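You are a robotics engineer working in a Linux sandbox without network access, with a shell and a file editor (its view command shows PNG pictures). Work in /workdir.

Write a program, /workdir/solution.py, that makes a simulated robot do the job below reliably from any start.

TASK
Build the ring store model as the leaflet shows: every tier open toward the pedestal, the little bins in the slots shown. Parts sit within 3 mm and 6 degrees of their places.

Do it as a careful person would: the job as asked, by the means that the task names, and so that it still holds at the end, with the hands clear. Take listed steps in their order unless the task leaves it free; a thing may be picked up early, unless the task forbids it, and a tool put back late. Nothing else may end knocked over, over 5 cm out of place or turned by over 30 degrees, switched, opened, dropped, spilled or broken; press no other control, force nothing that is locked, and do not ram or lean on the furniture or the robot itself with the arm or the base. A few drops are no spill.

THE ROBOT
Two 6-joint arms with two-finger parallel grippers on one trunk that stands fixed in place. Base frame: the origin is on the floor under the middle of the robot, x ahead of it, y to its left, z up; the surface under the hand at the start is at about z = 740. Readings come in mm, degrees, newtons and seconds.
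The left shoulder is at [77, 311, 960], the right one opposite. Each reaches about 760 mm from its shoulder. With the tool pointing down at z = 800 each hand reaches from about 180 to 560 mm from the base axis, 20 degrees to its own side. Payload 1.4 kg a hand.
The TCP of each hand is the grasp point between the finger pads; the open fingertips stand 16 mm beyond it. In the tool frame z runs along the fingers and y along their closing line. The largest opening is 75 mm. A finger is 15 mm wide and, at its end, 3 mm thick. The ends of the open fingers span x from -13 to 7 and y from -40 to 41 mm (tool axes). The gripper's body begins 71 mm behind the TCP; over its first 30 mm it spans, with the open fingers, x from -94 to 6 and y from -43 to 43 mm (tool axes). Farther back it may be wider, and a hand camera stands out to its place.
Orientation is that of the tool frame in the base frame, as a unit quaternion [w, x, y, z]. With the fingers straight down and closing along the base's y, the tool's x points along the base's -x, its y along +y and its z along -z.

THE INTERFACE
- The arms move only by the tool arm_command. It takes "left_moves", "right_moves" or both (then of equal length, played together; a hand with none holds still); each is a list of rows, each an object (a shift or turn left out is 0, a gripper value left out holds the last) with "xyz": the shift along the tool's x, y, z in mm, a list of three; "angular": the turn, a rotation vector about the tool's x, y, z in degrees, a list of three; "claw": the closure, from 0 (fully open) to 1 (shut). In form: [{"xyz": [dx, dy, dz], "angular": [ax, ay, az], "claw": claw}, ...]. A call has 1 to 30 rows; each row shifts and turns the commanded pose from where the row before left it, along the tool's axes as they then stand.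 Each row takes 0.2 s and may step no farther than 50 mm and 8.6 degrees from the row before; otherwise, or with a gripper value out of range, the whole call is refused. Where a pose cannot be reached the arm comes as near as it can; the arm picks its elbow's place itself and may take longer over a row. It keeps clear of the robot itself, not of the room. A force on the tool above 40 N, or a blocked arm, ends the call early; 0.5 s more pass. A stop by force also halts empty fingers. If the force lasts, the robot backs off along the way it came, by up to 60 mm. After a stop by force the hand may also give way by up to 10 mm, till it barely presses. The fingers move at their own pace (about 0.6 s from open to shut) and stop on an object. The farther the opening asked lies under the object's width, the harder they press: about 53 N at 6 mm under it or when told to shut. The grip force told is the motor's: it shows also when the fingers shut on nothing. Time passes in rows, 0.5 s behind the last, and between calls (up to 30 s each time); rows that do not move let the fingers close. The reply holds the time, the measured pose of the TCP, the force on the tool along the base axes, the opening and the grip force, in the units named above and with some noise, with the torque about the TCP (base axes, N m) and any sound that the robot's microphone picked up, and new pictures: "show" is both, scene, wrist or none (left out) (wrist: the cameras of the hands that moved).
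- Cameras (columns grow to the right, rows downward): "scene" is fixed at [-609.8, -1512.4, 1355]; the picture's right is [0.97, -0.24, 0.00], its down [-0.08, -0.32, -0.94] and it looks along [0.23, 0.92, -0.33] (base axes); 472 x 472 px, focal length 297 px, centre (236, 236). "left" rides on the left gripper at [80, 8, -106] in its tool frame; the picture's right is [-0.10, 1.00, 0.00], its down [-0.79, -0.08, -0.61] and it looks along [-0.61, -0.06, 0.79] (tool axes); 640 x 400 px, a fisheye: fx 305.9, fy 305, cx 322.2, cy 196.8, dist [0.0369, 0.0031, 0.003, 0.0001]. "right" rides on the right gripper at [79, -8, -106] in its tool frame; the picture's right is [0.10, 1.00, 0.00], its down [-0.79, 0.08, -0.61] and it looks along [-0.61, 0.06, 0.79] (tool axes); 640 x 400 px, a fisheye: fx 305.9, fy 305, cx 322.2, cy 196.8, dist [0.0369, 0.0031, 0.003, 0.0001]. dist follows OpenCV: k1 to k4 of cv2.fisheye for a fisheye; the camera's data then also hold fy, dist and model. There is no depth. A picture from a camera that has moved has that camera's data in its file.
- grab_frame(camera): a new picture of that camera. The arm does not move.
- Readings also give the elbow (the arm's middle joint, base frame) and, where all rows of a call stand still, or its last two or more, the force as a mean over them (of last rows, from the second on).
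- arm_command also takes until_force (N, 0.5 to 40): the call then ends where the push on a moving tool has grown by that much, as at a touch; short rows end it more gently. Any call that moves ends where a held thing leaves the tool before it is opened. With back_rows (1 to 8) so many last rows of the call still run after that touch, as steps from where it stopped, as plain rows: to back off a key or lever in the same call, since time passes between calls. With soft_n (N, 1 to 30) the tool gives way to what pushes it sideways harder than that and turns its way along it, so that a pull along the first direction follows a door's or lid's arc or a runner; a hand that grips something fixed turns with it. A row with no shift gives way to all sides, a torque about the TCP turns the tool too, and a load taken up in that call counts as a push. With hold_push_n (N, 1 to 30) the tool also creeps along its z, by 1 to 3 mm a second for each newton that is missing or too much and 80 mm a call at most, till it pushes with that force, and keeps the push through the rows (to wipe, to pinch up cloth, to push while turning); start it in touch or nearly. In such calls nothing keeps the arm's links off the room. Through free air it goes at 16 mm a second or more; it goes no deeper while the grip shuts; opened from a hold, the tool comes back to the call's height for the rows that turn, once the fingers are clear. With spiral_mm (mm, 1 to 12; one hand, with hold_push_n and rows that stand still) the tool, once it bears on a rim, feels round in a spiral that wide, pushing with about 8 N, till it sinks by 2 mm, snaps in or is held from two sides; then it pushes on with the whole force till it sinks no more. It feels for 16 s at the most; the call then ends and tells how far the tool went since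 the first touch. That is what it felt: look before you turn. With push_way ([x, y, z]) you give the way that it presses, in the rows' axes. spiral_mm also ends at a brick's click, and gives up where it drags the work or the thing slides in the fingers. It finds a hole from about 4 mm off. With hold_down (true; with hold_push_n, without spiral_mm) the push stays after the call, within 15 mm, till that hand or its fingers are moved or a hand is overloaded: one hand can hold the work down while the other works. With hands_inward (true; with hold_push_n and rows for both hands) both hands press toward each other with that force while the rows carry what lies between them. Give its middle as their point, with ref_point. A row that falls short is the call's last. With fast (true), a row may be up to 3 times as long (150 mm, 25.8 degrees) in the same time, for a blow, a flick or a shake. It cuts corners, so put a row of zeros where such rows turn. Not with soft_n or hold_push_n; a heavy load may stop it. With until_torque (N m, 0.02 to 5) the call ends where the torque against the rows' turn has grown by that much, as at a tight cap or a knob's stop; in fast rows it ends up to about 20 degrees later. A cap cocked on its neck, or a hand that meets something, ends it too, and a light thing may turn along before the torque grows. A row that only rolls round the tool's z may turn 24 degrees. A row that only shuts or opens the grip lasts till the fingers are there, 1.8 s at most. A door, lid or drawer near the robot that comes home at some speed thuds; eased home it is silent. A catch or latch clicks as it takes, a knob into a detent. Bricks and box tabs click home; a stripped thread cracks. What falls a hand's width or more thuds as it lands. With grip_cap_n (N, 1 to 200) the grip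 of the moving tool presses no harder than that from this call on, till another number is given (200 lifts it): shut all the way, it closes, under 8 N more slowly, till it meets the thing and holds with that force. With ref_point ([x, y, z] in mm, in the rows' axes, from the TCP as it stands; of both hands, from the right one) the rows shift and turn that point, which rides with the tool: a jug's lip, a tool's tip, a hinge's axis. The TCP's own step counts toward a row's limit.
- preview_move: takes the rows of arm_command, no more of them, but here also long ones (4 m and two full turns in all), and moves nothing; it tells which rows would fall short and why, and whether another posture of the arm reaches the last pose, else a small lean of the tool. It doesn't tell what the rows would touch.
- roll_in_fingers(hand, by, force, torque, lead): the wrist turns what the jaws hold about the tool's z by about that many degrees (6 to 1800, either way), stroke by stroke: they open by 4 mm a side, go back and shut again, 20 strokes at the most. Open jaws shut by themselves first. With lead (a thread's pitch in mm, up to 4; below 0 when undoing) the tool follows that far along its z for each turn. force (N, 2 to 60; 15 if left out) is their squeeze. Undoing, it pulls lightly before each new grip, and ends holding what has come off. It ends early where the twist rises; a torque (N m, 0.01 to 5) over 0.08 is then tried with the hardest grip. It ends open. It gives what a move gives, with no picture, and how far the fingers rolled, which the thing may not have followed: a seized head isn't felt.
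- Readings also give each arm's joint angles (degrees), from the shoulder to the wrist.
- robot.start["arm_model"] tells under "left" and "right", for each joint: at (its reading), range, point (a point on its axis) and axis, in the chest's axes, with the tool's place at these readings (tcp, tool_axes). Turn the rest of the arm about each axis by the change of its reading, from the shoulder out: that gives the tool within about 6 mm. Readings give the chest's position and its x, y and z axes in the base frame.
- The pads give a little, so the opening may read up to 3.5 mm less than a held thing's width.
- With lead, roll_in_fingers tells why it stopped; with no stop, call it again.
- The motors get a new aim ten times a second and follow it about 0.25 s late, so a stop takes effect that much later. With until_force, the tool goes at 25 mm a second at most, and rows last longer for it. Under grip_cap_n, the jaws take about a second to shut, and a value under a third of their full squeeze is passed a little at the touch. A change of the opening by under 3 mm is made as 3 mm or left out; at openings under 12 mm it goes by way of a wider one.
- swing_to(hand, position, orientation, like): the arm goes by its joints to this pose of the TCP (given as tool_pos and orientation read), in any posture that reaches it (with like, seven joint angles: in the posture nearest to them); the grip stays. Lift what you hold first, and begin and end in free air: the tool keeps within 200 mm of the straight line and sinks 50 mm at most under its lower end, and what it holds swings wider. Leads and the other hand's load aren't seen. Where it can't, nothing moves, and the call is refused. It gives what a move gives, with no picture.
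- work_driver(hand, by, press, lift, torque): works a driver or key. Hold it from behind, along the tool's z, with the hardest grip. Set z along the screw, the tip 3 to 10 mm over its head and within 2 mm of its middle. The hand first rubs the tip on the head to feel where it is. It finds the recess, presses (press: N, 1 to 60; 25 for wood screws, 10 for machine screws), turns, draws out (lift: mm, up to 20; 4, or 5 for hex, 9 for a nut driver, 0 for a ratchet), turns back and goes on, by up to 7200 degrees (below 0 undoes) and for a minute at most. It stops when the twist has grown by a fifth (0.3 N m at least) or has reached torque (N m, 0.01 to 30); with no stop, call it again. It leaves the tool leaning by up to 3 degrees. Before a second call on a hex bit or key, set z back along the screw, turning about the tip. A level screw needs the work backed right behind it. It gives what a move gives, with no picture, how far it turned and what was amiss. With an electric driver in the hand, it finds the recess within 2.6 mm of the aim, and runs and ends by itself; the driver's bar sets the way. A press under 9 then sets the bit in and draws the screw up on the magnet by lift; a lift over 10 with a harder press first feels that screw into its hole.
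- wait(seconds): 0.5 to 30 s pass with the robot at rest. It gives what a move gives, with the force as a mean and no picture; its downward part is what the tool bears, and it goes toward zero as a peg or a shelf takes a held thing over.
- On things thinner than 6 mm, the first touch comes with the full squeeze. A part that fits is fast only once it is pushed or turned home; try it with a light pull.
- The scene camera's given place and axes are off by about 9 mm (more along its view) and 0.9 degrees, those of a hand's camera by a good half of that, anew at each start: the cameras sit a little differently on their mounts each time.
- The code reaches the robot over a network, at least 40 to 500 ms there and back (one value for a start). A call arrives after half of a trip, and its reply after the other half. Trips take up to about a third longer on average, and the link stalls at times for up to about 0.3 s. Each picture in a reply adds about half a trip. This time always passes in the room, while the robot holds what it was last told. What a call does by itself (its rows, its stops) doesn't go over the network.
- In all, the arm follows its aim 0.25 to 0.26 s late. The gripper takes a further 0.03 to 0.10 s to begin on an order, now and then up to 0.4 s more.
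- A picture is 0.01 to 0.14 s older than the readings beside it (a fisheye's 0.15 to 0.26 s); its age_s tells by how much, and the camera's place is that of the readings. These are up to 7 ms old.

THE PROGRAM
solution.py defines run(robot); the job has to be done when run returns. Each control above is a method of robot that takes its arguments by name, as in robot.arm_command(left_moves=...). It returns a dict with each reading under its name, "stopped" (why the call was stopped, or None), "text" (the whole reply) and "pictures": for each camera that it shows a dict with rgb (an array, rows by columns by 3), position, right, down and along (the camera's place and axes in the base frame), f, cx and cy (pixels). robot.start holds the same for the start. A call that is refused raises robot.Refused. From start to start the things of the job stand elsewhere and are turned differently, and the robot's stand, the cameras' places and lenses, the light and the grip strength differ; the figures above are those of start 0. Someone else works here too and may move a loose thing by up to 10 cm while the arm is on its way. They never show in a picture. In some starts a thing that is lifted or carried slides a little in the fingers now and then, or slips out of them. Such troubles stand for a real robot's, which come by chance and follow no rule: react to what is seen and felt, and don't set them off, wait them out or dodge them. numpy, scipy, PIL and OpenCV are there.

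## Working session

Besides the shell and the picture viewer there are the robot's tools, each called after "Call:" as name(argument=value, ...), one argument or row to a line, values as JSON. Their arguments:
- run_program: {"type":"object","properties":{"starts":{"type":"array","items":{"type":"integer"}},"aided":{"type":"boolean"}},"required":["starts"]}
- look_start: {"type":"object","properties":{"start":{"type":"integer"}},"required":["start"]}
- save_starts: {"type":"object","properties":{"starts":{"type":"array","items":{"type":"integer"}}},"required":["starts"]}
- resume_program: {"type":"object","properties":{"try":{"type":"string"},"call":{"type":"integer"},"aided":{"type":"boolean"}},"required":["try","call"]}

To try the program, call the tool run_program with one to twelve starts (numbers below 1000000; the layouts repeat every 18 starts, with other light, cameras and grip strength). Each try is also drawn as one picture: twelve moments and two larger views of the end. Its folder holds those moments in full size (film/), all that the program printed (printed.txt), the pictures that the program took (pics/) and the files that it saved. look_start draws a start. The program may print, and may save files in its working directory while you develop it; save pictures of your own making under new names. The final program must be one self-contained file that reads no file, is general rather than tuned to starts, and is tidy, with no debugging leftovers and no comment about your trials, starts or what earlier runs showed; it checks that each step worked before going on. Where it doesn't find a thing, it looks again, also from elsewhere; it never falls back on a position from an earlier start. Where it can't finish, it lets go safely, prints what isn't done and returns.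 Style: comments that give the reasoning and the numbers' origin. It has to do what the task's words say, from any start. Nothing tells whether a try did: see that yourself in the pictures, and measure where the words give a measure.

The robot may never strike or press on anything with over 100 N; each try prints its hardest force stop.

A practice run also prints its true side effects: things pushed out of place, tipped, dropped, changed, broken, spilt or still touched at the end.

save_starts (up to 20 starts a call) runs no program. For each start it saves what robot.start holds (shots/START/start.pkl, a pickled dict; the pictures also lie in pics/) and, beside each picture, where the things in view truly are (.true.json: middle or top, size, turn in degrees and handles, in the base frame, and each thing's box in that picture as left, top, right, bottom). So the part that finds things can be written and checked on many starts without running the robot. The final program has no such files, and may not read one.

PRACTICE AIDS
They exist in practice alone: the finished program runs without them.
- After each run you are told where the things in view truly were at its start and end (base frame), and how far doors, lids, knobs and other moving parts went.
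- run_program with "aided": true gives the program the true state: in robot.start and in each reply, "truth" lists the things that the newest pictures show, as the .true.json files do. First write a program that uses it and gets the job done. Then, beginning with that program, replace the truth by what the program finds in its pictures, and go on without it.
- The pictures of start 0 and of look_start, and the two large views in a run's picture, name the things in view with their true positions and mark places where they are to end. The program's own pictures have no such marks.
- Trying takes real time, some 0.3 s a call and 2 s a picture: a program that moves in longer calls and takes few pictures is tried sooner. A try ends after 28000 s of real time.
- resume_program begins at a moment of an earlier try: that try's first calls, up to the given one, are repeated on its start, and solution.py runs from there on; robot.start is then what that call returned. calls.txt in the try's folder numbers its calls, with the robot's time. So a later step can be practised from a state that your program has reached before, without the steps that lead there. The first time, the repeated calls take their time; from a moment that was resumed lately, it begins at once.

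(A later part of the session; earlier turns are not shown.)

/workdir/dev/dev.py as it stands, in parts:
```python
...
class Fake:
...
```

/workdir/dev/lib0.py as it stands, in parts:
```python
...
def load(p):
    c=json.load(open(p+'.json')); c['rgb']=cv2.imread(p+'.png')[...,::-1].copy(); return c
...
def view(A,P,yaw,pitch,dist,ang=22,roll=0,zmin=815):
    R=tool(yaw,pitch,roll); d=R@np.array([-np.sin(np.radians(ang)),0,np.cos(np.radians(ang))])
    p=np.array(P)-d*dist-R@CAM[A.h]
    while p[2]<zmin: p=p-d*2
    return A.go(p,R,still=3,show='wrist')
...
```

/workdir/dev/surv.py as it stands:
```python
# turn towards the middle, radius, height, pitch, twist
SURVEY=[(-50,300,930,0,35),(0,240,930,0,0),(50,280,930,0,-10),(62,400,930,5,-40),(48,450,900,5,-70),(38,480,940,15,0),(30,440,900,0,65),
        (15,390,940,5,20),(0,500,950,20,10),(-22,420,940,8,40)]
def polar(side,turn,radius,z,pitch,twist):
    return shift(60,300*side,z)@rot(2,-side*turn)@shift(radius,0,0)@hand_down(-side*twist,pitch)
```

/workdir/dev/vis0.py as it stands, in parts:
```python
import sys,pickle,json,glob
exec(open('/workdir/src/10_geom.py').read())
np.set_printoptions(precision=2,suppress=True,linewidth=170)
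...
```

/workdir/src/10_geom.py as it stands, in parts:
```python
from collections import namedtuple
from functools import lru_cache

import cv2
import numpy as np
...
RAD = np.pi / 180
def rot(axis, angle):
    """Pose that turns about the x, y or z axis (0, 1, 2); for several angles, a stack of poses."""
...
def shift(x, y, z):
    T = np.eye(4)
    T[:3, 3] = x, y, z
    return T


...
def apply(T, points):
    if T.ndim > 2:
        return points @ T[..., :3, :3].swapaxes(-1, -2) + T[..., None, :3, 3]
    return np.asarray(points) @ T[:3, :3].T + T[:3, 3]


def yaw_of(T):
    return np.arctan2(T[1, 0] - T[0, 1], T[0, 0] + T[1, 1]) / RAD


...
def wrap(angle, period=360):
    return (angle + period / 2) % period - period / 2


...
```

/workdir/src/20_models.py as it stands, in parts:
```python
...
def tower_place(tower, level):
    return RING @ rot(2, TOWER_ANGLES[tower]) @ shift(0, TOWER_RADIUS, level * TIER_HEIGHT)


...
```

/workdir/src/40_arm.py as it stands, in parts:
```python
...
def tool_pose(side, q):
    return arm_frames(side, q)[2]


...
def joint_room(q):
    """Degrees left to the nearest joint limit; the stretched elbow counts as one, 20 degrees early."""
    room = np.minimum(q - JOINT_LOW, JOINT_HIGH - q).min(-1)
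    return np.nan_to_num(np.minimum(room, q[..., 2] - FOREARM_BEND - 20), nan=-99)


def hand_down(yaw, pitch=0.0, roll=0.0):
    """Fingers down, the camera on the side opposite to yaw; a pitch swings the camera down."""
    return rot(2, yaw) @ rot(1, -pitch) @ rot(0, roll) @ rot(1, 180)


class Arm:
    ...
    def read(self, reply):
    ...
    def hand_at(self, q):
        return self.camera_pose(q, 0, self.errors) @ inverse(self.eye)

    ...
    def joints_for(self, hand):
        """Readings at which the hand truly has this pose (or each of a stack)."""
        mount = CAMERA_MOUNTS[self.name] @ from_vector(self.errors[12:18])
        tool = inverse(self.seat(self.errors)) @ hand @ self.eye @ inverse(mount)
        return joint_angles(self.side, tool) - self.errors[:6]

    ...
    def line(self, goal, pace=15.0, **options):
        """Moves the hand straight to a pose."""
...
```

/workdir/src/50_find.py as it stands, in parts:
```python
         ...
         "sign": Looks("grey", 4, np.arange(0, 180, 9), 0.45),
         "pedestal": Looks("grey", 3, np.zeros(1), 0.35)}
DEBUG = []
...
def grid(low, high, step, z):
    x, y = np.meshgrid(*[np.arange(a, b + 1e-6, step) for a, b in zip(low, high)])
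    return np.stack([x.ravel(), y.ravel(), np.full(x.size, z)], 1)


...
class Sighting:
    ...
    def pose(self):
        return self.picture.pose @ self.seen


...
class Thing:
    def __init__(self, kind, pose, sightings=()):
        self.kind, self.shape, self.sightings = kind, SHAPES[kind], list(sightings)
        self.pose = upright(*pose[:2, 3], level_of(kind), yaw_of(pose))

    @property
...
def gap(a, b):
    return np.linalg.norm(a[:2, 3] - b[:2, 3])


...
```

```bash
cd /workdir
cat > src/55_plan.py <<'E'


# ---------------------------------------------------------------------------
# Planning: which arm takes a part, how, and by which way
# ---------------------------------------------------------------------------

HOVER = 60.0        # height from which the hand looks at a part before it comes down

# `hand` is the hand's pose in the part's frame. The fingers come down at the opening `entry`,
# meet the part at `width` and are then told `squeeze`; in a bin they spread against its walls.
Grasp = namedtuple("Grasp", "hand entry width squeeze cost")


def grasps_of(kind):
    grasps = []

    def add(point, yaws, pad, width, play, cost, pitches=(-20, -10, 0, 10, 20, 30, 40, 45, 50)):
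        """`pad(pitch)` is the point of the finger pads, in tool x and z, that goes to `point`."""
        for yaw in yaws:
            for pitch in pitches:
                x, z = pad(pitch)
                hand = shift(*point) @ hand_down(yaw, pitch) @ shift(-x, 0, -z)
                # Steep hands keep the camera clear of things and give it the better view.
                grasps.append(Grasp(hand, min(width + 2 * play, OPEN), width, width - np.sign(play) * 6,
                                    cost + ((pitch - 10) / 45) ** 2))

    def tip(ahead):
        return lambda pitch: (-1 - ahead(pitch) * np.cos(pitch * RAD), 16 - ahead(pitch) * np.sin(pitch * RAD))

    if kind == "tier":
        add((0, 0, 36), (90, -90), lambda pitch: (-7, 0), 58, 8, 0)
        for x in (-24.5, 24.5):
            add((x, 0, 30), (0, 180), lambda pitch: (-3, 6), 44, 8, 0.8)
    elif kind == "bin":
        # A finger flares to one side, so its tip stands off the middle to leave equal room at the rim.
        add((0, 0, 14), (90, -90), tip(lambda pitch: 0.31 * pitch - 6), 19, -6.5, 0, (-10, 0, 10, 20, 30, 40, 45))
        add((0, 0, 17), (0, 180), tip(lambda pitch: 0.25 * pitch - 5), 39, -8, 0.6, (-10, 0, 10, 20, 30, 40))
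    elif kind == "beam":
        for angle in (-35, -17.5, 0, 17.5, 35):
            point = apply(shift(0, -164.7, 0) @ rot(2, angle), [0, 165.8 if angle % 35 else 164.7, 9])
            add(point, (angle, angle + 180), lambda pitch: (-1.5, 13), 9, 9, abs(angle) / 50)
    elif kind == "sign":
        add((0, 0, 38), (90, -90), lambda pitch: (-3, 6), 59, 8, 0)
        add((0, 0, 36), (0, 180), lambda pitch: (-3, 6), 5, 10, 0.7)
    elif kind == "pedestal":
        add((0, 0, 46), range(0, 360, 20), lambda pitch: (-4, 4), 31, 10, 0)
    elif kind == "figure":
        add((0, -11.9, 66.8), (90, -90), lambda pitch: (-4, 4), 18, 10, 0)
        add((0, 4.2, 67), (0, 180), lambda pitch: (-3, 6), 48, 8, 0.8)
    return grasps


@lru_cache(maxsize=None)
def hand_balls(opening):
    """Balls that fill the hand and wrist: tool x, y, z, radius, and the room that each must have."""
    balls = [(x, y, -70, 16, 7) for x in (-86, -58, -30, -3) for y in (-46, -16, 16, 46)]
    balls += [(-44, 0, -110, 33, 7), (-44, 0, -140, 33, 7), (-44, 0, -170, 42, 7)]
    balls += [(85, y, -113, 22, 7) for y in (-8, 8)] + [(55, 0, -115, 14, 7), (25, 0, -115, 14, 7)]
    for z, count in ((14.3, 2), (5, 3), (-5, 4), (-17, 4), (-30, 4), (-44, 5)):
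        near, far, thick = (np.interp(-z, -FINGER_CUTS[:, 0], FINGER_CUTS[:, k]) for k in (1, 2, 3))
        for x, radius in zip(np.linspace(near - thick / 2, far + thick / 3, count), np.linspace(1 / 2, 1 / 3, count) * thick):
            balls += [(x, side * (opening / 2 + radius), z, radius, 2) for side in (-1, 1)]
    return np.array(balls)


class Room:
    """Distances to the table and to the things on it, each taken as solid from its top down.

    A pose that is clear of them is also clear all the way up from there.
    """

    LEVELS = TABLE_Z + np.r_[0:60:3, 60:160:4, 160:290:16].astype(np.float32)

    def __init__(self, things, low=(100, -850), high=(950, 750), cell=4.0):
        self.low, self.cell = np.array(low, float), cell
        self.size = np.ceil((np.array(high) - low) / cell).astype(int)
        tops = np.full(self.size, TABLE_Z, np.float32)
        for thing in things:
            planes = thing.shape.planes @ inverse(thing.pose)
            for corners, faces in zip(thing.shape.solids, thing.shape.faces):
                cells = self.cells(apply(thing.pose, corners))
                (i0, j0), (i1, j1) = cells.min(0), cells.max(0) + 1
                xy = self.low + cell * np.moveaxis(np.mgrid[i0:i1, j0:j1], 0, -1)
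                up, free = planes[faces, 2], -xy @ planes[faces, :2].T - planes[faces, 3]
                z = (free + 0.5 * cell * np.sqrt(np.abs(1 - up * up))) / np.where(np.abs(up) < 1e-4, 1e-4, up)
                top, bottom = z[..., up > -1e-4].min(-1), z[..., up <= -1e-4].max(-1)
                tops[i0:i1, j0:j1] = np.maximum(tops[i0:i1, j0:j1], np.where(top > bottom, top, 0))
        self.across = np.zeros((*self.size, len(self.LEVELS)), np.float32)
        for k, level in enumerate(self.LEVELS[:-1]):
            self.across[..., k + 1] = cv2.distanceTransform(np.uint8(tops <= level + 0.5), cv2.DIST_L2, 5).clip(0, 999) * cell

    @classmethod
    def about(cls, things, pose):
        """A finer one for the reach of a hand round one place."""
        near = [thing for thing in things if gap(thing.pose, pose) < 300 + thing.shape.radius]
        reach = 300 if any(thing.kind == "beam" for thing in things) else 300
        return cls(near, pose[:2, 3] - reach, pose[:2, 3] + reach, 2.0)

    def cells(self, points):
        return np.rint((points[..., :2] - self.low) / self.cell).astype(int).clip(0, self.size - 1)

    def distance(self, points):
        i, j = np.moveaxis(self.cells(points), -1, 0)
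        above = (points[..., 2:].astype(np.float32) - self.LEVELS).clip(0)
        return np.sqrt((self.across[i, j] ** 2 + above ** 2).min(-1))


def body_distance(points):
    """Distance to the robot's own cross beam, shoulders and mast, at the size at which its controller avoids them."""
    x, y, z = np.moveaxis(points, -1, 0)
    beam = np.linalg.norm(np.stack([x - 165, np.abs(y) - 505, z - 868]).clip(0), axis=0)
    shoulders = np.hypot((np.hypot(x - 60, np.abs(y) - 300) - 65).clip(0), (z - 980).clip(0))
    return np.minimum(np.minimum(beam, shoulders), np.hypot(x, y) - 70)


def leeway(arm, q, balls, room):
    """For joint angles: the least room that any ball has, as a multiple of what it must have."""
    def placed(T):
        return (balls[..., :3] @ T[..., :3, :3].swapaxes(-1, -2)) + T[..., None, :3, 3]

    true = placed(arm.hand_at(q))
    body = np.minimum(body_distance(true), body_distance(placed(tool_pose(arm.side, q))))
    return np.minimum((room.distance(true) - balls[..., 3]) / balls[..., 4], (body - balls[..., 3]) / 5).min(-1)


def rate(arm, grasps, poses, room):
    """Cost of each grasp on a part at each pose: 0 is easy, infinite is impossible."""
    hands = poses[:, None] @ np.array([grasp.hand for grasp in grasps])
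    q = arm.joints_for(hands)
    slack = np.minimum(joint_room(q), joint_room(arm.joints_for(shift(0, 0, HOVER) @ hands)))
    costs = np.where(slack > 2, (1 - slack / 25).clip(0) ** 2, np.inf)
    i, j = np.nonzero(slack > 2)
    if room is not None and len(i):
        balls = np.array([hand_balls(round(max(grasp.entry, grasp.width))) for grasp in grasps])
        free = leeway(arm, q[i, j], balls[j], room)
        costs[i, j] += np.where(free > 1, 1.5 * (1 - (free - 1) / 3).clip(0) ** 2, np.inf)
    return costs


Move = namedtuple("Move", "cost thing arm grasp goal place")


class Planner:
    """Chooses the next move. `things` is everything on the table, built or loose."""

    def __init__(self, arms, things):
        self.arms, self.things = arms, things
        # The table's edges are not measured; it is there wherever the kit lay.
        corners = np.vstack([apply(t.pose, t.shape.corners)[:, :2] for t in things if t.kind != "leaflet"])
        self.table = ConvexHull(corners).equations

    def without(self, *some):
        return [thing for thing in self.things if thing not in some]

    def options(self, kind, poses, room):
        """Costs by pose, arm and grasp."""
        return np.stack([rate(arm, GRASPS[kind], poses, room) for arm in self.arms], 1)

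    def picks(self, thing, *ignored):
        room = Room.about(self.without(thing, *ignored), thing.pose)
        costs = self.options(thing.kind, thing.pose[None], room)[0] + [grasp.cost for grasp in GRASPS[thing.kind]]
        for (a, g), penalty in thing.failed.items():
            costs[a, g] += penalty
        return costs

    def places(self, kind, goal):
        """For each arm and grasp, the cost of the best of the goal's equal poses, and that pose."""
        poses = goal @ rot(2, np.arange(0, 360, max(SYMMETRY.get(kind, 360), 20)))
        costs = self.options(kind, poses, Room.about(self.things, goal))
        return costs.min(0), poses[costs.argmin(0)]

    def next_move(self, loose, goals):
        """The best move toward having one of the loose things at one of the goals (a dict by place)."""
        kind = loose[0].kind
        picks = {thing: self.picks(thing) for thing in loose}
        places = {place: self.places(kind, goal) for place, goal in goals.items()}
        moves = []
        for thing in loose:
            for place, (costs, poses) in places.items():
                a, g = np.unravel_index((picks[thing] + costs).argmin(), costs.shape)
                moves.append(Move(picks[thing][a, g] + costs[a, g], thing, self.arms[a], GRASPS[kind][g], poses[a, g], place))
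        best = min(moves, key=lambda move: move.cost)
        if best.cost > 2.5:
            onward = min((costs for costs, _ in places.values()), key=np.min)
            for thing in sorted(loose, key=lambda thing: picks[thing].min())[:3]:
                best = min(best, self.relay(thing, picks[thing], onward), key=lambda move: move.cost)
        return best

    def spots(self, thing, room):
        """Poses on the table with 25 mm of room all round."""
        points = grid((230, -640), (620, 600), 30, TABLE_Z)
        turns = rot(2, np.arange(0, SYMMETRY.get(thing.kind, 360), 15))
        poses = (np.array([shift(*point) for point in points])[:, None] @ turns).reshape(-1, 4, 4)
        outline = apply(poses, thing.shape.corners[ConvexHull(thing.shape.corners[:, :2]).vertices])
        inner = apply(poses, thing.shape.points[::len(thing.shape.points) // 25])
        i, j = np.moveaxis(room.cells(np.concatenate([outline, inner], 1)), -1, 0)
        on_table = (outline[..., :2] @ self.table[:, :2].T + self.table[:, 2]).max((1, 2)) < 0
        return poses[on_table & (room.across[i, j, 1].min(1) > 25)]

    def relay(self, thing, picks, onward):
        """A move to a spot on the table from which the thing can be taken in a better way."""
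        room, grasps = Room(self.without(thing), cell=3.0), GRASPS[thing.kind]
        poses = self.spots(thing, room)
        onward = onward + [grasp.cost for grasp in grasps]
        extra = 1 + np.linalg.norm(poses[:, :2, 3] - thing.pose[:2, 3], axis=1) / 600
        # Reach alone is quick to rate; only the best spots are then checked for room.
        for check in (None, room):
            costs = self.options(thing.kind, poses, check)
            total = (costs + picks).min((1, 2)) + (costs + onward).min((1, 2)) + extra
            best = np.argsort(total)[:120]
            poses, costs, total, extra = poses[best], costs[best], total[best], extra[best]
        a, g = np.unravel_index((costs[0] + picks).argmin(), picks.shape)
        return Move(total[0], thing, self.arms[a], grasps[g], poses[0], None)


GRASPS = {kind: grasps_of(kind) for kind in SHAPES}
E
python - <<'E'
s=open('/workdir/src/50_find.py').read()
s=s.replace("self.kind, self.shape, self.sightings = kind, SHAPES[kind], list(sightings)\n","self.kind, self.shape, self.sightings = kind, SHAPES[kind], list(sightings)\n        self.failed = {}\n")
open('/workdir/src/50_find.py','w').write(s)
E
cat > dev/tplan.py <<'E'
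exec(open('/workdir/dev/dev.py').read())
def steps():
    plan=[(0,2),(1,2),(0,1,2)]
    for level in range(3):
        yield 'tier',[tower_place(t,level) for t in range(3)]
        yield 'bin',[tower_place(t,level)@BIN_IN_TIER for t in plan[level]]
    yield 'beam',[RING@shift(0,164.7,117)]
    yield 'sign',[SIGN_PLACE]
    yield 'pedestal',[RING]
    yield 'figure',[RING@shift(0,0,48.4)]
def gname(m):
    H=m.grasp.hand; return f"{m.arm.name[0].upper()}w{m.grasp.width}y{wrap(yaw_of(H@rot(1,180))):.0f}p{np.arcsin(-H[2,0])/RAD:.0f}"
for s in map(int,sys.argv[1:]):
    st=pickle.load(open('/workdir/shots/0/start.pkl','rb')); arms=[Arm(Fake(st),h) for h in SIDES]
    things=[Thing(k,T) for k,T in pickle.load(open(f'/workdir/dev/lay{s}.pkl','rb'))]; base=things[0]; loose=things[2:]; pl=Planner(arms,things); t=time.time(); out=[]
    for kind,places in steps():
        goals={n:base.pose@P for n,P in enumerate(places)}; tries=0
        while goals:
            m=pl.next_move([x for x in loose if x.kind==kind],goals); tries+=1
            if not np.isfinite(m.cost) or tries>8:
                x=[x for x in loose if x.kind==kind][0]; n=next(iter(goals))
                out.append(f"\n  !!FAIL {kind} at {x.pose[:2,3]} {yaw_of(x.pose):.0f} pick {pl.picks(x).min():.1f} place {pl.places(kind,goals[n])[0].min():.1f}\n"); m=Move(0,x,None,None,goals[n],n)
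            else: out.append(f"{'>' if m.place is None else ''}{kind[:2]}:{gname(m)}={m.cost:.1f}")
            m.thing.pose=m.goal
            if m.place is not None: loose.remove(m.thing); del goals[m.place]
    print(s,f'{time.time()-t:.0f}s',' '.join(out))
E
python dev/tplan.py 0 2 4 9 10 > /tmp/o1 2>&1 & python dev/tplan.py 11 12 13 17 > /tmp/o2 2>&1; wait; cat /tmp/o1 /tmp/o2
```

```text
0 10s ti:Lw58y90p20=0.0 ti:Lw58y90p30=0.2 ti:Rw58y90p30=0.5 bi:Rw19y-90p30=1.3 bi:Lw19y-90p10=1.4 ti:Lw58y90p20=0.4 ti:Lw44y0p40=2.2 >ti:Lw58y-90p10=1.5 ti:Lw58y90p30=0.5 bi:Rw19y-90p30=1.7 bi:Rw19y-90p40=2.4 ti:Lw58y90p20=0.9 >ti:Lw58y-90p10=1.6 ti:Lw58y90p40=0.5 >ti:Lw58y-90p40=2.7 ti:Lw58y90p30=0.7 bi:Rw19y-90p40=2.4 >bi:Rw19y-90p10=2.1 bi:Lw19y-90p30=1.0 bi:Rw19y-90p40=2.8 be:Lw9y35p30=1.8 si:Rw59y-90p20=0.1 pe:Rw31y0p20=0.0 >fi:Rw18y-90p10=1.1 fi:Rw18y90p20=0.1
2 9s ti:Rw58y90p10=0.0 ti:Rw58y90p0=0.0 ti:Rw58y-90p-10=0.4 bi:Rw19y-90p10=0.7 bi:Rw19y-90p0=0.7 ti:Rw58y90p40=0.5 ti:Rw44y-180p20=0.9 ti:Rw44y-180p30=1.3 bi:Rw19y-90p20=0.5 bi:Rw19y-90p20=0.7 ti:Lw44y-180p45=1.8 >ti:Lw58y-90p10=1.4 ti:Rw58y90p20=0.1 
  !!FAIL tier at [ 228.67 -249.05] -0 pick inf place 0.0
 bi:Rw19y-90p10=0.6 bi:Rw19y-90p-10=1.5 bi:Rw39y0p20=2.9 >be:Lw9y35p-20=4.4 be:Rw9y-180p10=0.4 si:Rw59y90p-10=0.2 pe:Rw31y0p-10=0.2 fi:Rw18y-90p10=0.3
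4 10s ti:Rw58y90p10=0.0 ti:Rw58y90p-10=0.7 ti:Rw58y90p40=0.9 bi:Rw19y-90p0=0.7 bi:Rw19y90p10=1.0 ti:Rw44y-180p20=0.9 ti:Lw44y0p40=1.3 ti:Rw44y0p-10=1.7 bi:Rw19y90p10=0.6 bi:Rw19y90p0=0.8 >ti:Lw58y-90p10=1.2 ti:Rw58y90p20=0.0 >ti:Lw58y-90p-10=1.5 ti:Rw58y90p20=0.0 >ti:Lw58y-90p-20=1.6 ti:Rw58y90p10=0.0 bi:Rw19y-90p10=0.7 bi:Rw19y-90p30=1.0 bi:Rw19y-90p20=1.0 be:Lw9y35p40=2.3 si:Rw5y0p20=0.8 pe:Rw31y60p10=0.0 fi:Rw48y-180p30=1.0
9 8s ti:Lw58y-90p10=0.0 ti:Lw58y-90p10=0.0 ti:Lw44y-180p30=1.0 bi:Rw19y-90p20=0.8 bi:Lw19y-90p20=0.8 ti:Lw58y-90p10=0.0 ti:Lw58y-90p20=0.0 ti:Lw44y-180p30=1.0 bi:Rw19y-90p10=0.6 >bi:Rw19y-90p10=2.0 bi:Lw19y-90p20=0.7 ti:Lw44y-180p20=0.9 ti:Lw44y-180p30=1.3 ti:Lw44y0p10=1.4 bi:Rw19y-90p20=0.8 bi:Rw19y-90p20=1.3 >bi:Rw39y0p40=4.1 bi:Lw19y-90p20=0.8 be:Lw9y-18p-10=1.3 >si:Rw59y-90p0=3.2 si:Lw5y-180p50=2.1 pe:Rw31y-80p45=0.8 
  !!FAIL figure at [ 410.3  -291.75] -10 pick 0.0 place inf

10 7s ti:Lw58y90p10=0.1 ti:Lw58y90p40=0.9 ti:Lw44y-180p30=1.0 bi:Rw19y-90p10=0.7 
  !!FAIL bin at [ 609.37 -374.45] 10 pick 0.8 place inf
 ti:Lw58y90p10=0.4 ti:Lw58y90p45=0.8 ti:Lw44y-180p30=1.0 bi:Rw19y-90p10=0.7 bi:Rw19y-90p20=0.7 ti:Lw44y-180p20=0.8 ti:Lw58y90p45=1.1 ti:Lw44y-180p30=1.3 bi:Rw19y-90p10=0.7 bi:Rw19y-90p20=0.9 
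  !!FAIL bin at [ 589.01 -195.7 ] 149 pick 0.5 place inf
 be:Lw9y145p30=2.0 si:Rw5y-180p30=0.9 pe:Rw31y0p50=1.4 >fi:Rw48y0p45=3.9 fi:Lw18y-90p-10=0.7
11 11s ti:Lw58y-90p20=0.0 ti:Lw58y-90p30=0.2 ti:Rw44y-180p20=0.8 bi:Rw19y-90p0=0.7 bi:Rw19y-90p10=0.7 ti:Lw58y-90p20=0.1 ti:Lw58y-90p30=0.4 ti:Rw44y-180p30=1.0 bi:Rw19y-90p0=0.5 bi:Rw19y90p20=0.9 ti:Lw44y-180p30=1.2 >ti:Lw58y90p10=1.2 ti:Rw58y-90p20=0.0 >ti:Lw58y90p45=2.3 ti:Lw58y-90p20=0.2 >bi:Rw19y-90p45=5.4 bi:Rw19y-90p20=0.7 
  !!FAIL bin at [ 669.88 -118.72] 150 pick inf place 0.8
 
  !!FAIL bin at [ 698.33 -272.11] 144 pick inf place 1.0
 
  !!FAIL beam at [769.67 250.62] 22 pick inf place 0.0
 >si:Rw59y-90p30=2.7 si:Rw5y0p45=1.5 pe:Rw31y-120p30=0.3 fi:Rw18y-90p40=2.5
12 9s ti:Rw58y90p10=0.1 ti:Lw58y90p40=0.5 ti:Lw58y90p40=1.1 bi:Rw19y-90p10=0.7 bi:Rw19y-90p30=1.5 ti:Lw44y0p20=0.9 ti:Rw44y-180p40=1.2 >ti:Lw58y90p0=1.3 ti:Rw58y90p30=0.2 bi:Rw19y-90p20=0.7 bi:Rw19y-90p30=0.9 ti:Lw44y0p30=1.1 ti:Lw58y90p45=1.4 
  !!FAIL tier at [744.12 239.99] -105 pick inf place 0.1
 bi:Rw19y-90p20=0.9 >bi:Rw19y-90p0=2.1 bi:Rw19y90p30=1.0 >bi:Rw19y-90p-10=2.8 bi:Rw19y90p30=1.5 be:Lw9y35p30=1.9 si:Rw5y-180p10=0.8 pe:Rw31y0p10=0.0 fi:Rw18y90p10=0.1
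13 8s ti:Lw58y90p10=0.0 ti:Rw58y90p20=0.1 ti:Rw58y90p-10=0.6 bi:Rw19y-90p10=0.7 bi:Rw19y-90p10=0.9 ti:Lw58y90p20=0.1 ti:Lw58y90p30=0.9 ti:Rw44y-180p-10=2.1 bi:Rw19y-90p10=0.4 bi:Rw19y-90p10=0.7 ti:Rw44y0p-10=1.5 >ti:Lw58y90p-10=1.5 ti:Lw58y90p30=0.3 >ti:Lw44y-180p20=2.6 ti:Lw58y90p40=0.6 bi:Rw19y-90p10=0.7 bi:Rw19y-90p10=0.7 >bi:Lw19y90p40=4.7 bi:Rw19y-90p20=1.2 be:Lw9y35p20=1.3 si:Rw59y-90p20=1.5 pe:Rw31y0p10=0.0 fi:Rw48y-180p10=0.9
17 8s ti:Lw58y-90p10=0.0 ti:Lw58y90p10=0.0 ti:Lw58y-90p0=0.0 bi:Rw19y-90p0=0.7 bi:Rw19y-90p30=1.1 ti:Lw58y90p10=0.1 ti:Lw58y-90p0=0.1 ti:Lw58y-90p-10=0.3 bi:Rw19y90p30=1.1 bi:Rw19y-90p20=1.3 ti:Lw58y90p10=0.5 ti:Lw58y-90p40=0.5 ti:Lw44y0p10=0.8 bi:Rw19y-90p0=1.0 >bi:Rw39y-180p30=3.2 bi:Lw19y-90p0=0.6 >bi:Rw39y0p20=4.1 bi:Rw19y-90p30=1.2 >be:Lw9y145p20=3.5 be:Lw9y0p10=0.4 si:Rw59y-90p20=0.1 pe:Rw31y40p40=0.4 fi:Rw18y90p20=0.0
```

```bash
cd /workdir && python - <<'E'
s=open('/workdir/src/55_plan.py').read()
a=s.index("HOVER = 60.0"); b=s.index("@lru_cache(maxsize=None)\ndef hand_balls")
s=s[:a]+'''HOVER = 60.0        # height from which the hand looks at a part before it comes down
LOW_HOVER = 32.0    # the least such height, at which the fingertips just clear the part
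BIN_RISE = 50.0     # a bin has to come in over its tier's studs

# `hand` is the hand's pose in the part's frame. The fingers come down in the pose `pick` at the opening
# `entry` and meet the part at `width`; with an entry below the width they spread against a bin's walls.
Grasp = namedtuple("Grasp", "hand pick entry width cost balls")


def grasps_of(kind):
    grasps = []

    def add(point, yaws, pad, width, play, cost, pitches=(-30, -20, -10, 0, 10, 20, 25, 30, 35, 40, 45, 50), skew=0):
        """`pad(pitch)` is the point of the finger pads, in tool x and z, that goes to `point`.

        With a skew the hand comes down askew, and the closing fingers turn the part into line.
        """
        entry = min(width + 2 * play, OPEN)
        for yaw, pitch, turn in product(yaws, pitches, {skew, -skew}):
            x, z = pad(pitch)
            hand, pick = (shift(*point) @ hand_down(yaw + a, pitch) @ shift(-x, 0, -z) for a in (0, turn))
            balls = hand_balls(max(entry, width)).copy()
            if play < 0:    # what is inside the bin can touch nothing else
                balls[apply(hand, balls[:, :3])[:, 2] < 31, 3] = -50
            # Steep hands keep the camera clear of things and give it the better view.
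            grasps.append(Grasp(hand, pick, entry, width, cost + ((pitch - 10) / 45) ** 2, balls))

    def tip(ahead):
        return lambda pitch: (-1 - ahead(pitch) * np.cos(pitch * RAD), 16 - ahead(pitch) * np.sin(pitch * RAD))

    far = (40, 45, 50)
    if kind == "tier":
        add((0, 0, 36), (90, -90), lambda pitch: (-7, 0), 58, 8, 0)
        for side in (-1, 1):
            add((0, 16 * side, 33), (-90 * side,), lambda pitch: (-3, 6), 58, 8, 0.8, far)
            add((24.5 * side, 0, 30), (0, 180), lambda pitch: (-3, 6), 44, 8, 0.8)
    elif kind == "bin":
        # A finger flares to one side, so its tip stands off the middle to leave equal room at the rim.
        add((0, 0, 14), (90, -90), tip(lambda pitch: 0.31 * pitch - 6), 19, -6.5, 0, range(-20, 46, 5))
        add((0, 0, 17), (0, 180), tip(lambda pitch: 0.25 * pitch - 5), 39, -8, 0.6, range(-10, 41, 5))
        add((0, 0, 25), (90, -90), lambda pitch: (-3, 6), 37, 10, 1)
        add((0, 0, 25), (0, 180), lambda pitch: (-3, 6), 56, 9, 1)
        add((0, 0, 25), (90, -90), lambda pitch: (-3, 6), 37, 17, 2, far, skew=22)
    elif kind == "beam":
        for angle, x in ((-35, 18), (-35, 0), (-17.5, 0), (0, 0), (17.5, 0), (35, 0), (35, -18)):
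            point = apply(shift(0, -164.7, 0) @ rot(2, angle), [x, 165.8 if angle % 35 else 164.7, 9])
            add(point, (angle, angle + 180), lambda pitch: (-1.5, 13), 9, 9, (abs(angle) + abs(x)) / 50)
            add(point + 4 * UP, (angle, angle + 180), lambda pitch: (-1.5, 13), 9, 22, 4, far, skew=30)
    elif kind == "sign":
        add((0, 0, 38), (90, -90), lambda pitch: (-3, 6), 59, 8, 0)
        add((0, 0, 36), (0, 180), lambda pitch: (-3, 6), 5, 10, 0.7)
        add((0, 0, 36), (0, 180), lambda pitch: (-3, 6), 5, 22, 2, far, skew=25)
    elif kind == "pedestal":
        add((0, 0, 46), range(0, 360, 15), lambda pitch: (-3, 6), 31, 10, 0)
    elif kind == "figure":
        add((0, -11.9, 66.8), (90, -90), lambda pitch: (-4, 4), 18, 10, 0)
        add((0, 4.2, 67), (0, 180), lambda pitch: (-3, 6), 48, 8, 0.8)
        add((0, -11.9, 66.8), (90, -90), lambda pitch: (-4, 4), 18, 22, 2, far, skew=20)
    return grasps


'''+s[b:]
a=s.index("def rate("); b=s.index("Move = namedtuple")
s=s[:a]+'''def rate(arm, hands, balls, rise, room):
    """Cost of each hand pose (by part pose and grasp): 0 is easy, infinite is impossible."""
    q = arm.joints_for(hands)
    slack = np.minimum(joint_room(q), joint_room(arm.joints_for(shift(0, 0, rise) @ hands)))
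    costs = np.where(slack > 1, (1 - slack / 25).clip(0) ** 2, np.inf)
    i, j = np.nonzero(slack > 1)
    if room is not None and len(i):
        free = leeway(arm, q[i, j], balls[j], room)
        costs[i, j] += np.where(free > 1, 1.5 * (1 - (free - 1) / 3).clip(0) ** 2, np.inf)
    return costs


'''+s[b:]
s=s.replace('''    def options(self, kind, poses, room):
        """Costs by pose, arm and grasp."""
        return np.stack([rate(arm, GRASPS[kind], poses, room) for arm in self.arms], 1)
''','''    def options(self, kind, poses, room, picking=False, rise=LOW_HOVER):
        """Costs by pose, arm and grasp."""
        hands = poses[:, None] @ np.array([grasp.pick if picking else grasp.hand for grasp in GRASPS[kind]])
        balls = np.array([grasp.balls for grasp in GRASPS[kind]])
        return np.stack([rate(arm, hands, balls, rise, room) for arm in self.arms], 1)
''')
s=s.replace("thing.pose[None], room)[0]","thing.pose[None], room, True)[0]")
s=s.replace("costs = self.options(kind, poses, Room.about(self.things, goal))",'costs = self.options(kind, poses, Room.about(self.things, goal), rise=BIN_RISE if kind == "bin" else LOW_HOVER)')
s=s.replace("max(SYMMETRY.get(kind, 360), 20)","max(SYMMETRY.get(kind, 360), 15)")
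s=s.replace('''        reach = 300 if any(thing.kind == "beam" for thing in things) else 300
        return cls(near, pose[:2, 3] - reach, pose[:2, 3] + reach, 2.0)''','''        return cls(near, pose[:2, 3] - 300, pose[:2, 3] + 300, 2.0)''')
open('/workdir/src/55_plan.py','w').write(s)
s=open('/workdir/src/10_geom.py').read()
s=s.replace("from functools import lru_cache\n","from functools import lru_cache\nfrom itertools import product\n")
open('/workdir/src/10_geom.py','w').write(s)
s=open('/workdir/dev/tplan.py').read()
s=s.replace("""{np.arcsin(-H[2,0])/RAD:.0f}\"""","""{np.arcsin(-H[2,0])/RAD:.0f}{'' if np.allclose(H,m.grasp.pick) else 'S'}{'o' if m.thing.kind=='bin' and m.grasp.entry>m.grasp.width else ''}\"""")
s=s.replace("""else: out.append(f"{'>'""","""elif m.cost>1.9 or m.place is None: out.append(f"{'>'""")
open('/workdir/dev/tplan.py','w').write(s)
E
python dev/tplan.py 0 2 4 9 10 > /tmp/o1 2>&1 & python dev/tplan.py 11 12 13 17 > /tmp/o2 2>&1; wait; cat /tmp/o1 /tmp/o2
```

```text
0 11s >ti:Lw58y-90p10=1.3 >ti:Lw58y-90p10=1.4 >ti:Lw58y-90p40=2.4 bi:Rw19y-90p40=2.2 >fi:Rw18y-90p10=1.1
2 12s >ti:Lw58y-90p10=1.3 
  !!FAIL tier at [ 228.67 -249.05] -0 pick inf place 0.0
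 >be:Lw9y-180p-20=3.8
4 9s ti:Rw44y-180p-10=1.9 >ti:Lw58y-90p10=1.2 >ti:Lw58y-90p-10=1.4 be:Lw9y35p35=2.2
9 11s >ti:Lw58y90p10=1.3 bi:Rw56y0p40o=2.6 >si:Rw59y-90p0=3.0 >fi:Rw18y-90p10=3.8 fi:Rw18y-90p40=2.7
10 9s >ti:Lw58y-90p0=2.5 >bi:Rw19y-90p25=2.8 >fi:Rw48y0p40=3.5
11 15s >ti:Lw58y90p10=1.2 >ti:Lw58y90p45=2.2 bi:Rw37y-90p45So=3.3 bi:Rw37y-90p40So=3.3 
  !!FAIL bin at [ 698.33 -272.11] 144 pick inf place 0.0
 >be:Lw9y35p45S=8.2 >si:Rw59y-90p25=2.5 fi:Rw18y-90p40=2.2
12 8s 
  !!FAIL tier at [744.12 239.99] -105 pick inf place 0.0
 >bi:Rw19y-90p-5=2.3
13 8s >ti:Lw44y-180p20=2.3 bi:Lw19y90p35=2.9
17 10s >bi:Rw39y0p20=3.9 >be:Lw9y162p25=3.4
```

```bash
cd /workdir && ls -la . src dev && wc -l src/*.py
```

```text
.:
total 44
drwxr-xr-x  8 agent agent 4096 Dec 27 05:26 .
drwxr-xr-x 22 root  root  4096 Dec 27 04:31 ..
drwxr-xr-x  2 agent agent 4096 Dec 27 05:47 dev
drwxr-xr-x  2 agent agent 4096 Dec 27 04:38 pics
drwxr-xr-x 28 agent agent 4096 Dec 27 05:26 runs
drwxr-xr-x 20 agent agent 4096 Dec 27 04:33 shots
-rw-r--r--  1 agent agent  766 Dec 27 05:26 solution.py
drwxr-xr-x  2 agent agent 4096 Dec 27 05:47 src
drwxr-xr-x  3 agent agent 4096 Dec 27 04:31 start0
-rw-r--r--  1 agent agent  601 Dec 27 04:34 summ.py

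dev:
total 91580
drwxr-xr-x 2 agent agent     4096 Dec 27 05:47 .
drwxr-xr-x 8 agent agent     4096 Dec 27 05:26 ..
-rw-r--r-- 1 agent agent     2828 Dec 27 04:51 cal3.py
-rw-r--r-- 1 agent agent     1764 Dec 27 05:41 dev.py
-rw-r--r-- 1 agent agent     1401 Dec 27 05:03 draw.py
-rw-r--r-- 1 agent agent      954 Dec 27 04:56 fing0.py
-rw-r--r-- 1 agent agent     2353 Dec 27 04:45 fitbase.py
-rw-r--r-- 1 agent agent     1723 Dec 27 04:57 fitfing.py
-rw-r--r-- 1 agent agent     3708 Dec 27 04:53 fitparts.py
-rw-r--r-- 1 agent agent     3472 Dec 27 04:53 fitparts2.py
-rw-r--r-- 1 agent agent     1949 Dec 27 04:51 fittier.py
-rw-r--r-- 1 agent agent      654 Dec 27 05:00 fric.py
-rw-r--r-- 1 agent agent   894725 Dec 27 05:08 keep.pkl
-rw-r--r-- 1 agent agent     2007 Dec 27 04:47 kinfit.py
-rw-r--r-- 1 agent agent     3778 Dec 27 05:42 lay0.pkl
-rw-r--r-- 1 agent agent     3778 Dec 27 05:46 lay10.pkl
-rw-r--r-- 1 agent agent     3778 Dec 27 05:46 lay11.pkl
-rw-r--r-- 1 agent agent     3778 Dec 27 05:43 lay12.pkl
-rw-r--r-- 1 agent agent     3778 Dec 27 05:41 lay13.pkl
-rw-r--r-- 1 agent agent     3778 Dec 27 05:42 lay17.pkl
-rw-r--r-- 1 agent agent     3778 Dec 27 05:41 lay2.pkl
-rw-r--r-- 1 agent agent     3778 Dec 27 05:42 lay4.pkl
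-rw-r--r-- 1 agent agent     3778 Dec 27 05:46 lay9.pkl
-rw-r--r-- 1 agent agent     4560 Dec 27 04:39 lib0.py
-rw-r--r-- 1 agent agent 49411683 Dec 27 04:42 log6.pkl
-rw-r--r-- 1 agent agent 12331640 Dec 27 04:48 log7.pkl
-rw-r--r-- 1 agent agent 30827213 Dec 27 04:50 log8.pkl
-rw-r--r-- 1 agent agent      429 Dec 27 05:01 noise.py
-rw-r--r-- 1 agent agent      437 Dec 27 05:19 old.py
-rw-r--r-- 1 agent agent     2904 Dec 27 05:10 ph.py
-rw-r--r-- 1 agent agent   163677 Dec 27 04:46 pnp6.pkl
-rw-r--r-- 1 agent agent      698 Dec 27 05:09 st.pkl
-rw-r--r-- 1 agent agent      397 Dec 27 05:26 surv.py
-rw-r--r-- 1 agent agent     1602 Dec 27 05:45 tfind.py
-rw-r--r-- 1 agent agent     1768 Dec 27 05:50 tplan.py
-rw-r--r-- 1 agent agent     7995 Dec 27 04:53 vis0.py
-rw-r--r-- 1 agent agent      581 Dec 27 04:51 x3.pkl

src:
total 80
drwxr-xr-x 2 agent agent  4096 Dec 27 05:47 .
drwxr-xr-x 8 agent agent  4096 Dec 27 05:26 ..
-rw-r--r-- 1 agent agent  7158 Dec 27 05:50 10_geom.py
-rw-r--r-- 1 agent agent  6148 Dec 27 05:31 20_models.py
-rw-r--r-- 1 agent agent  9255 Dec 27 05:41 30_vision.py
-rw-r--r-- 1 agent agent 10638 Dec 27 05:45 40_arm.py
-rw-r--r-- 1 agent agent 13287 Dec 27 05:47 50_find.py
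-rw-r--r-- 1 agent agent 12807 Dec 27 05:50 55_plan.py
  175 src/10_geom.py
  124 src/20_models.py
  175 src/30_vision.py
  216 src/40_arm.py
  251 src/50_find.py
  230 src/55_plan.py
 1171 total
```

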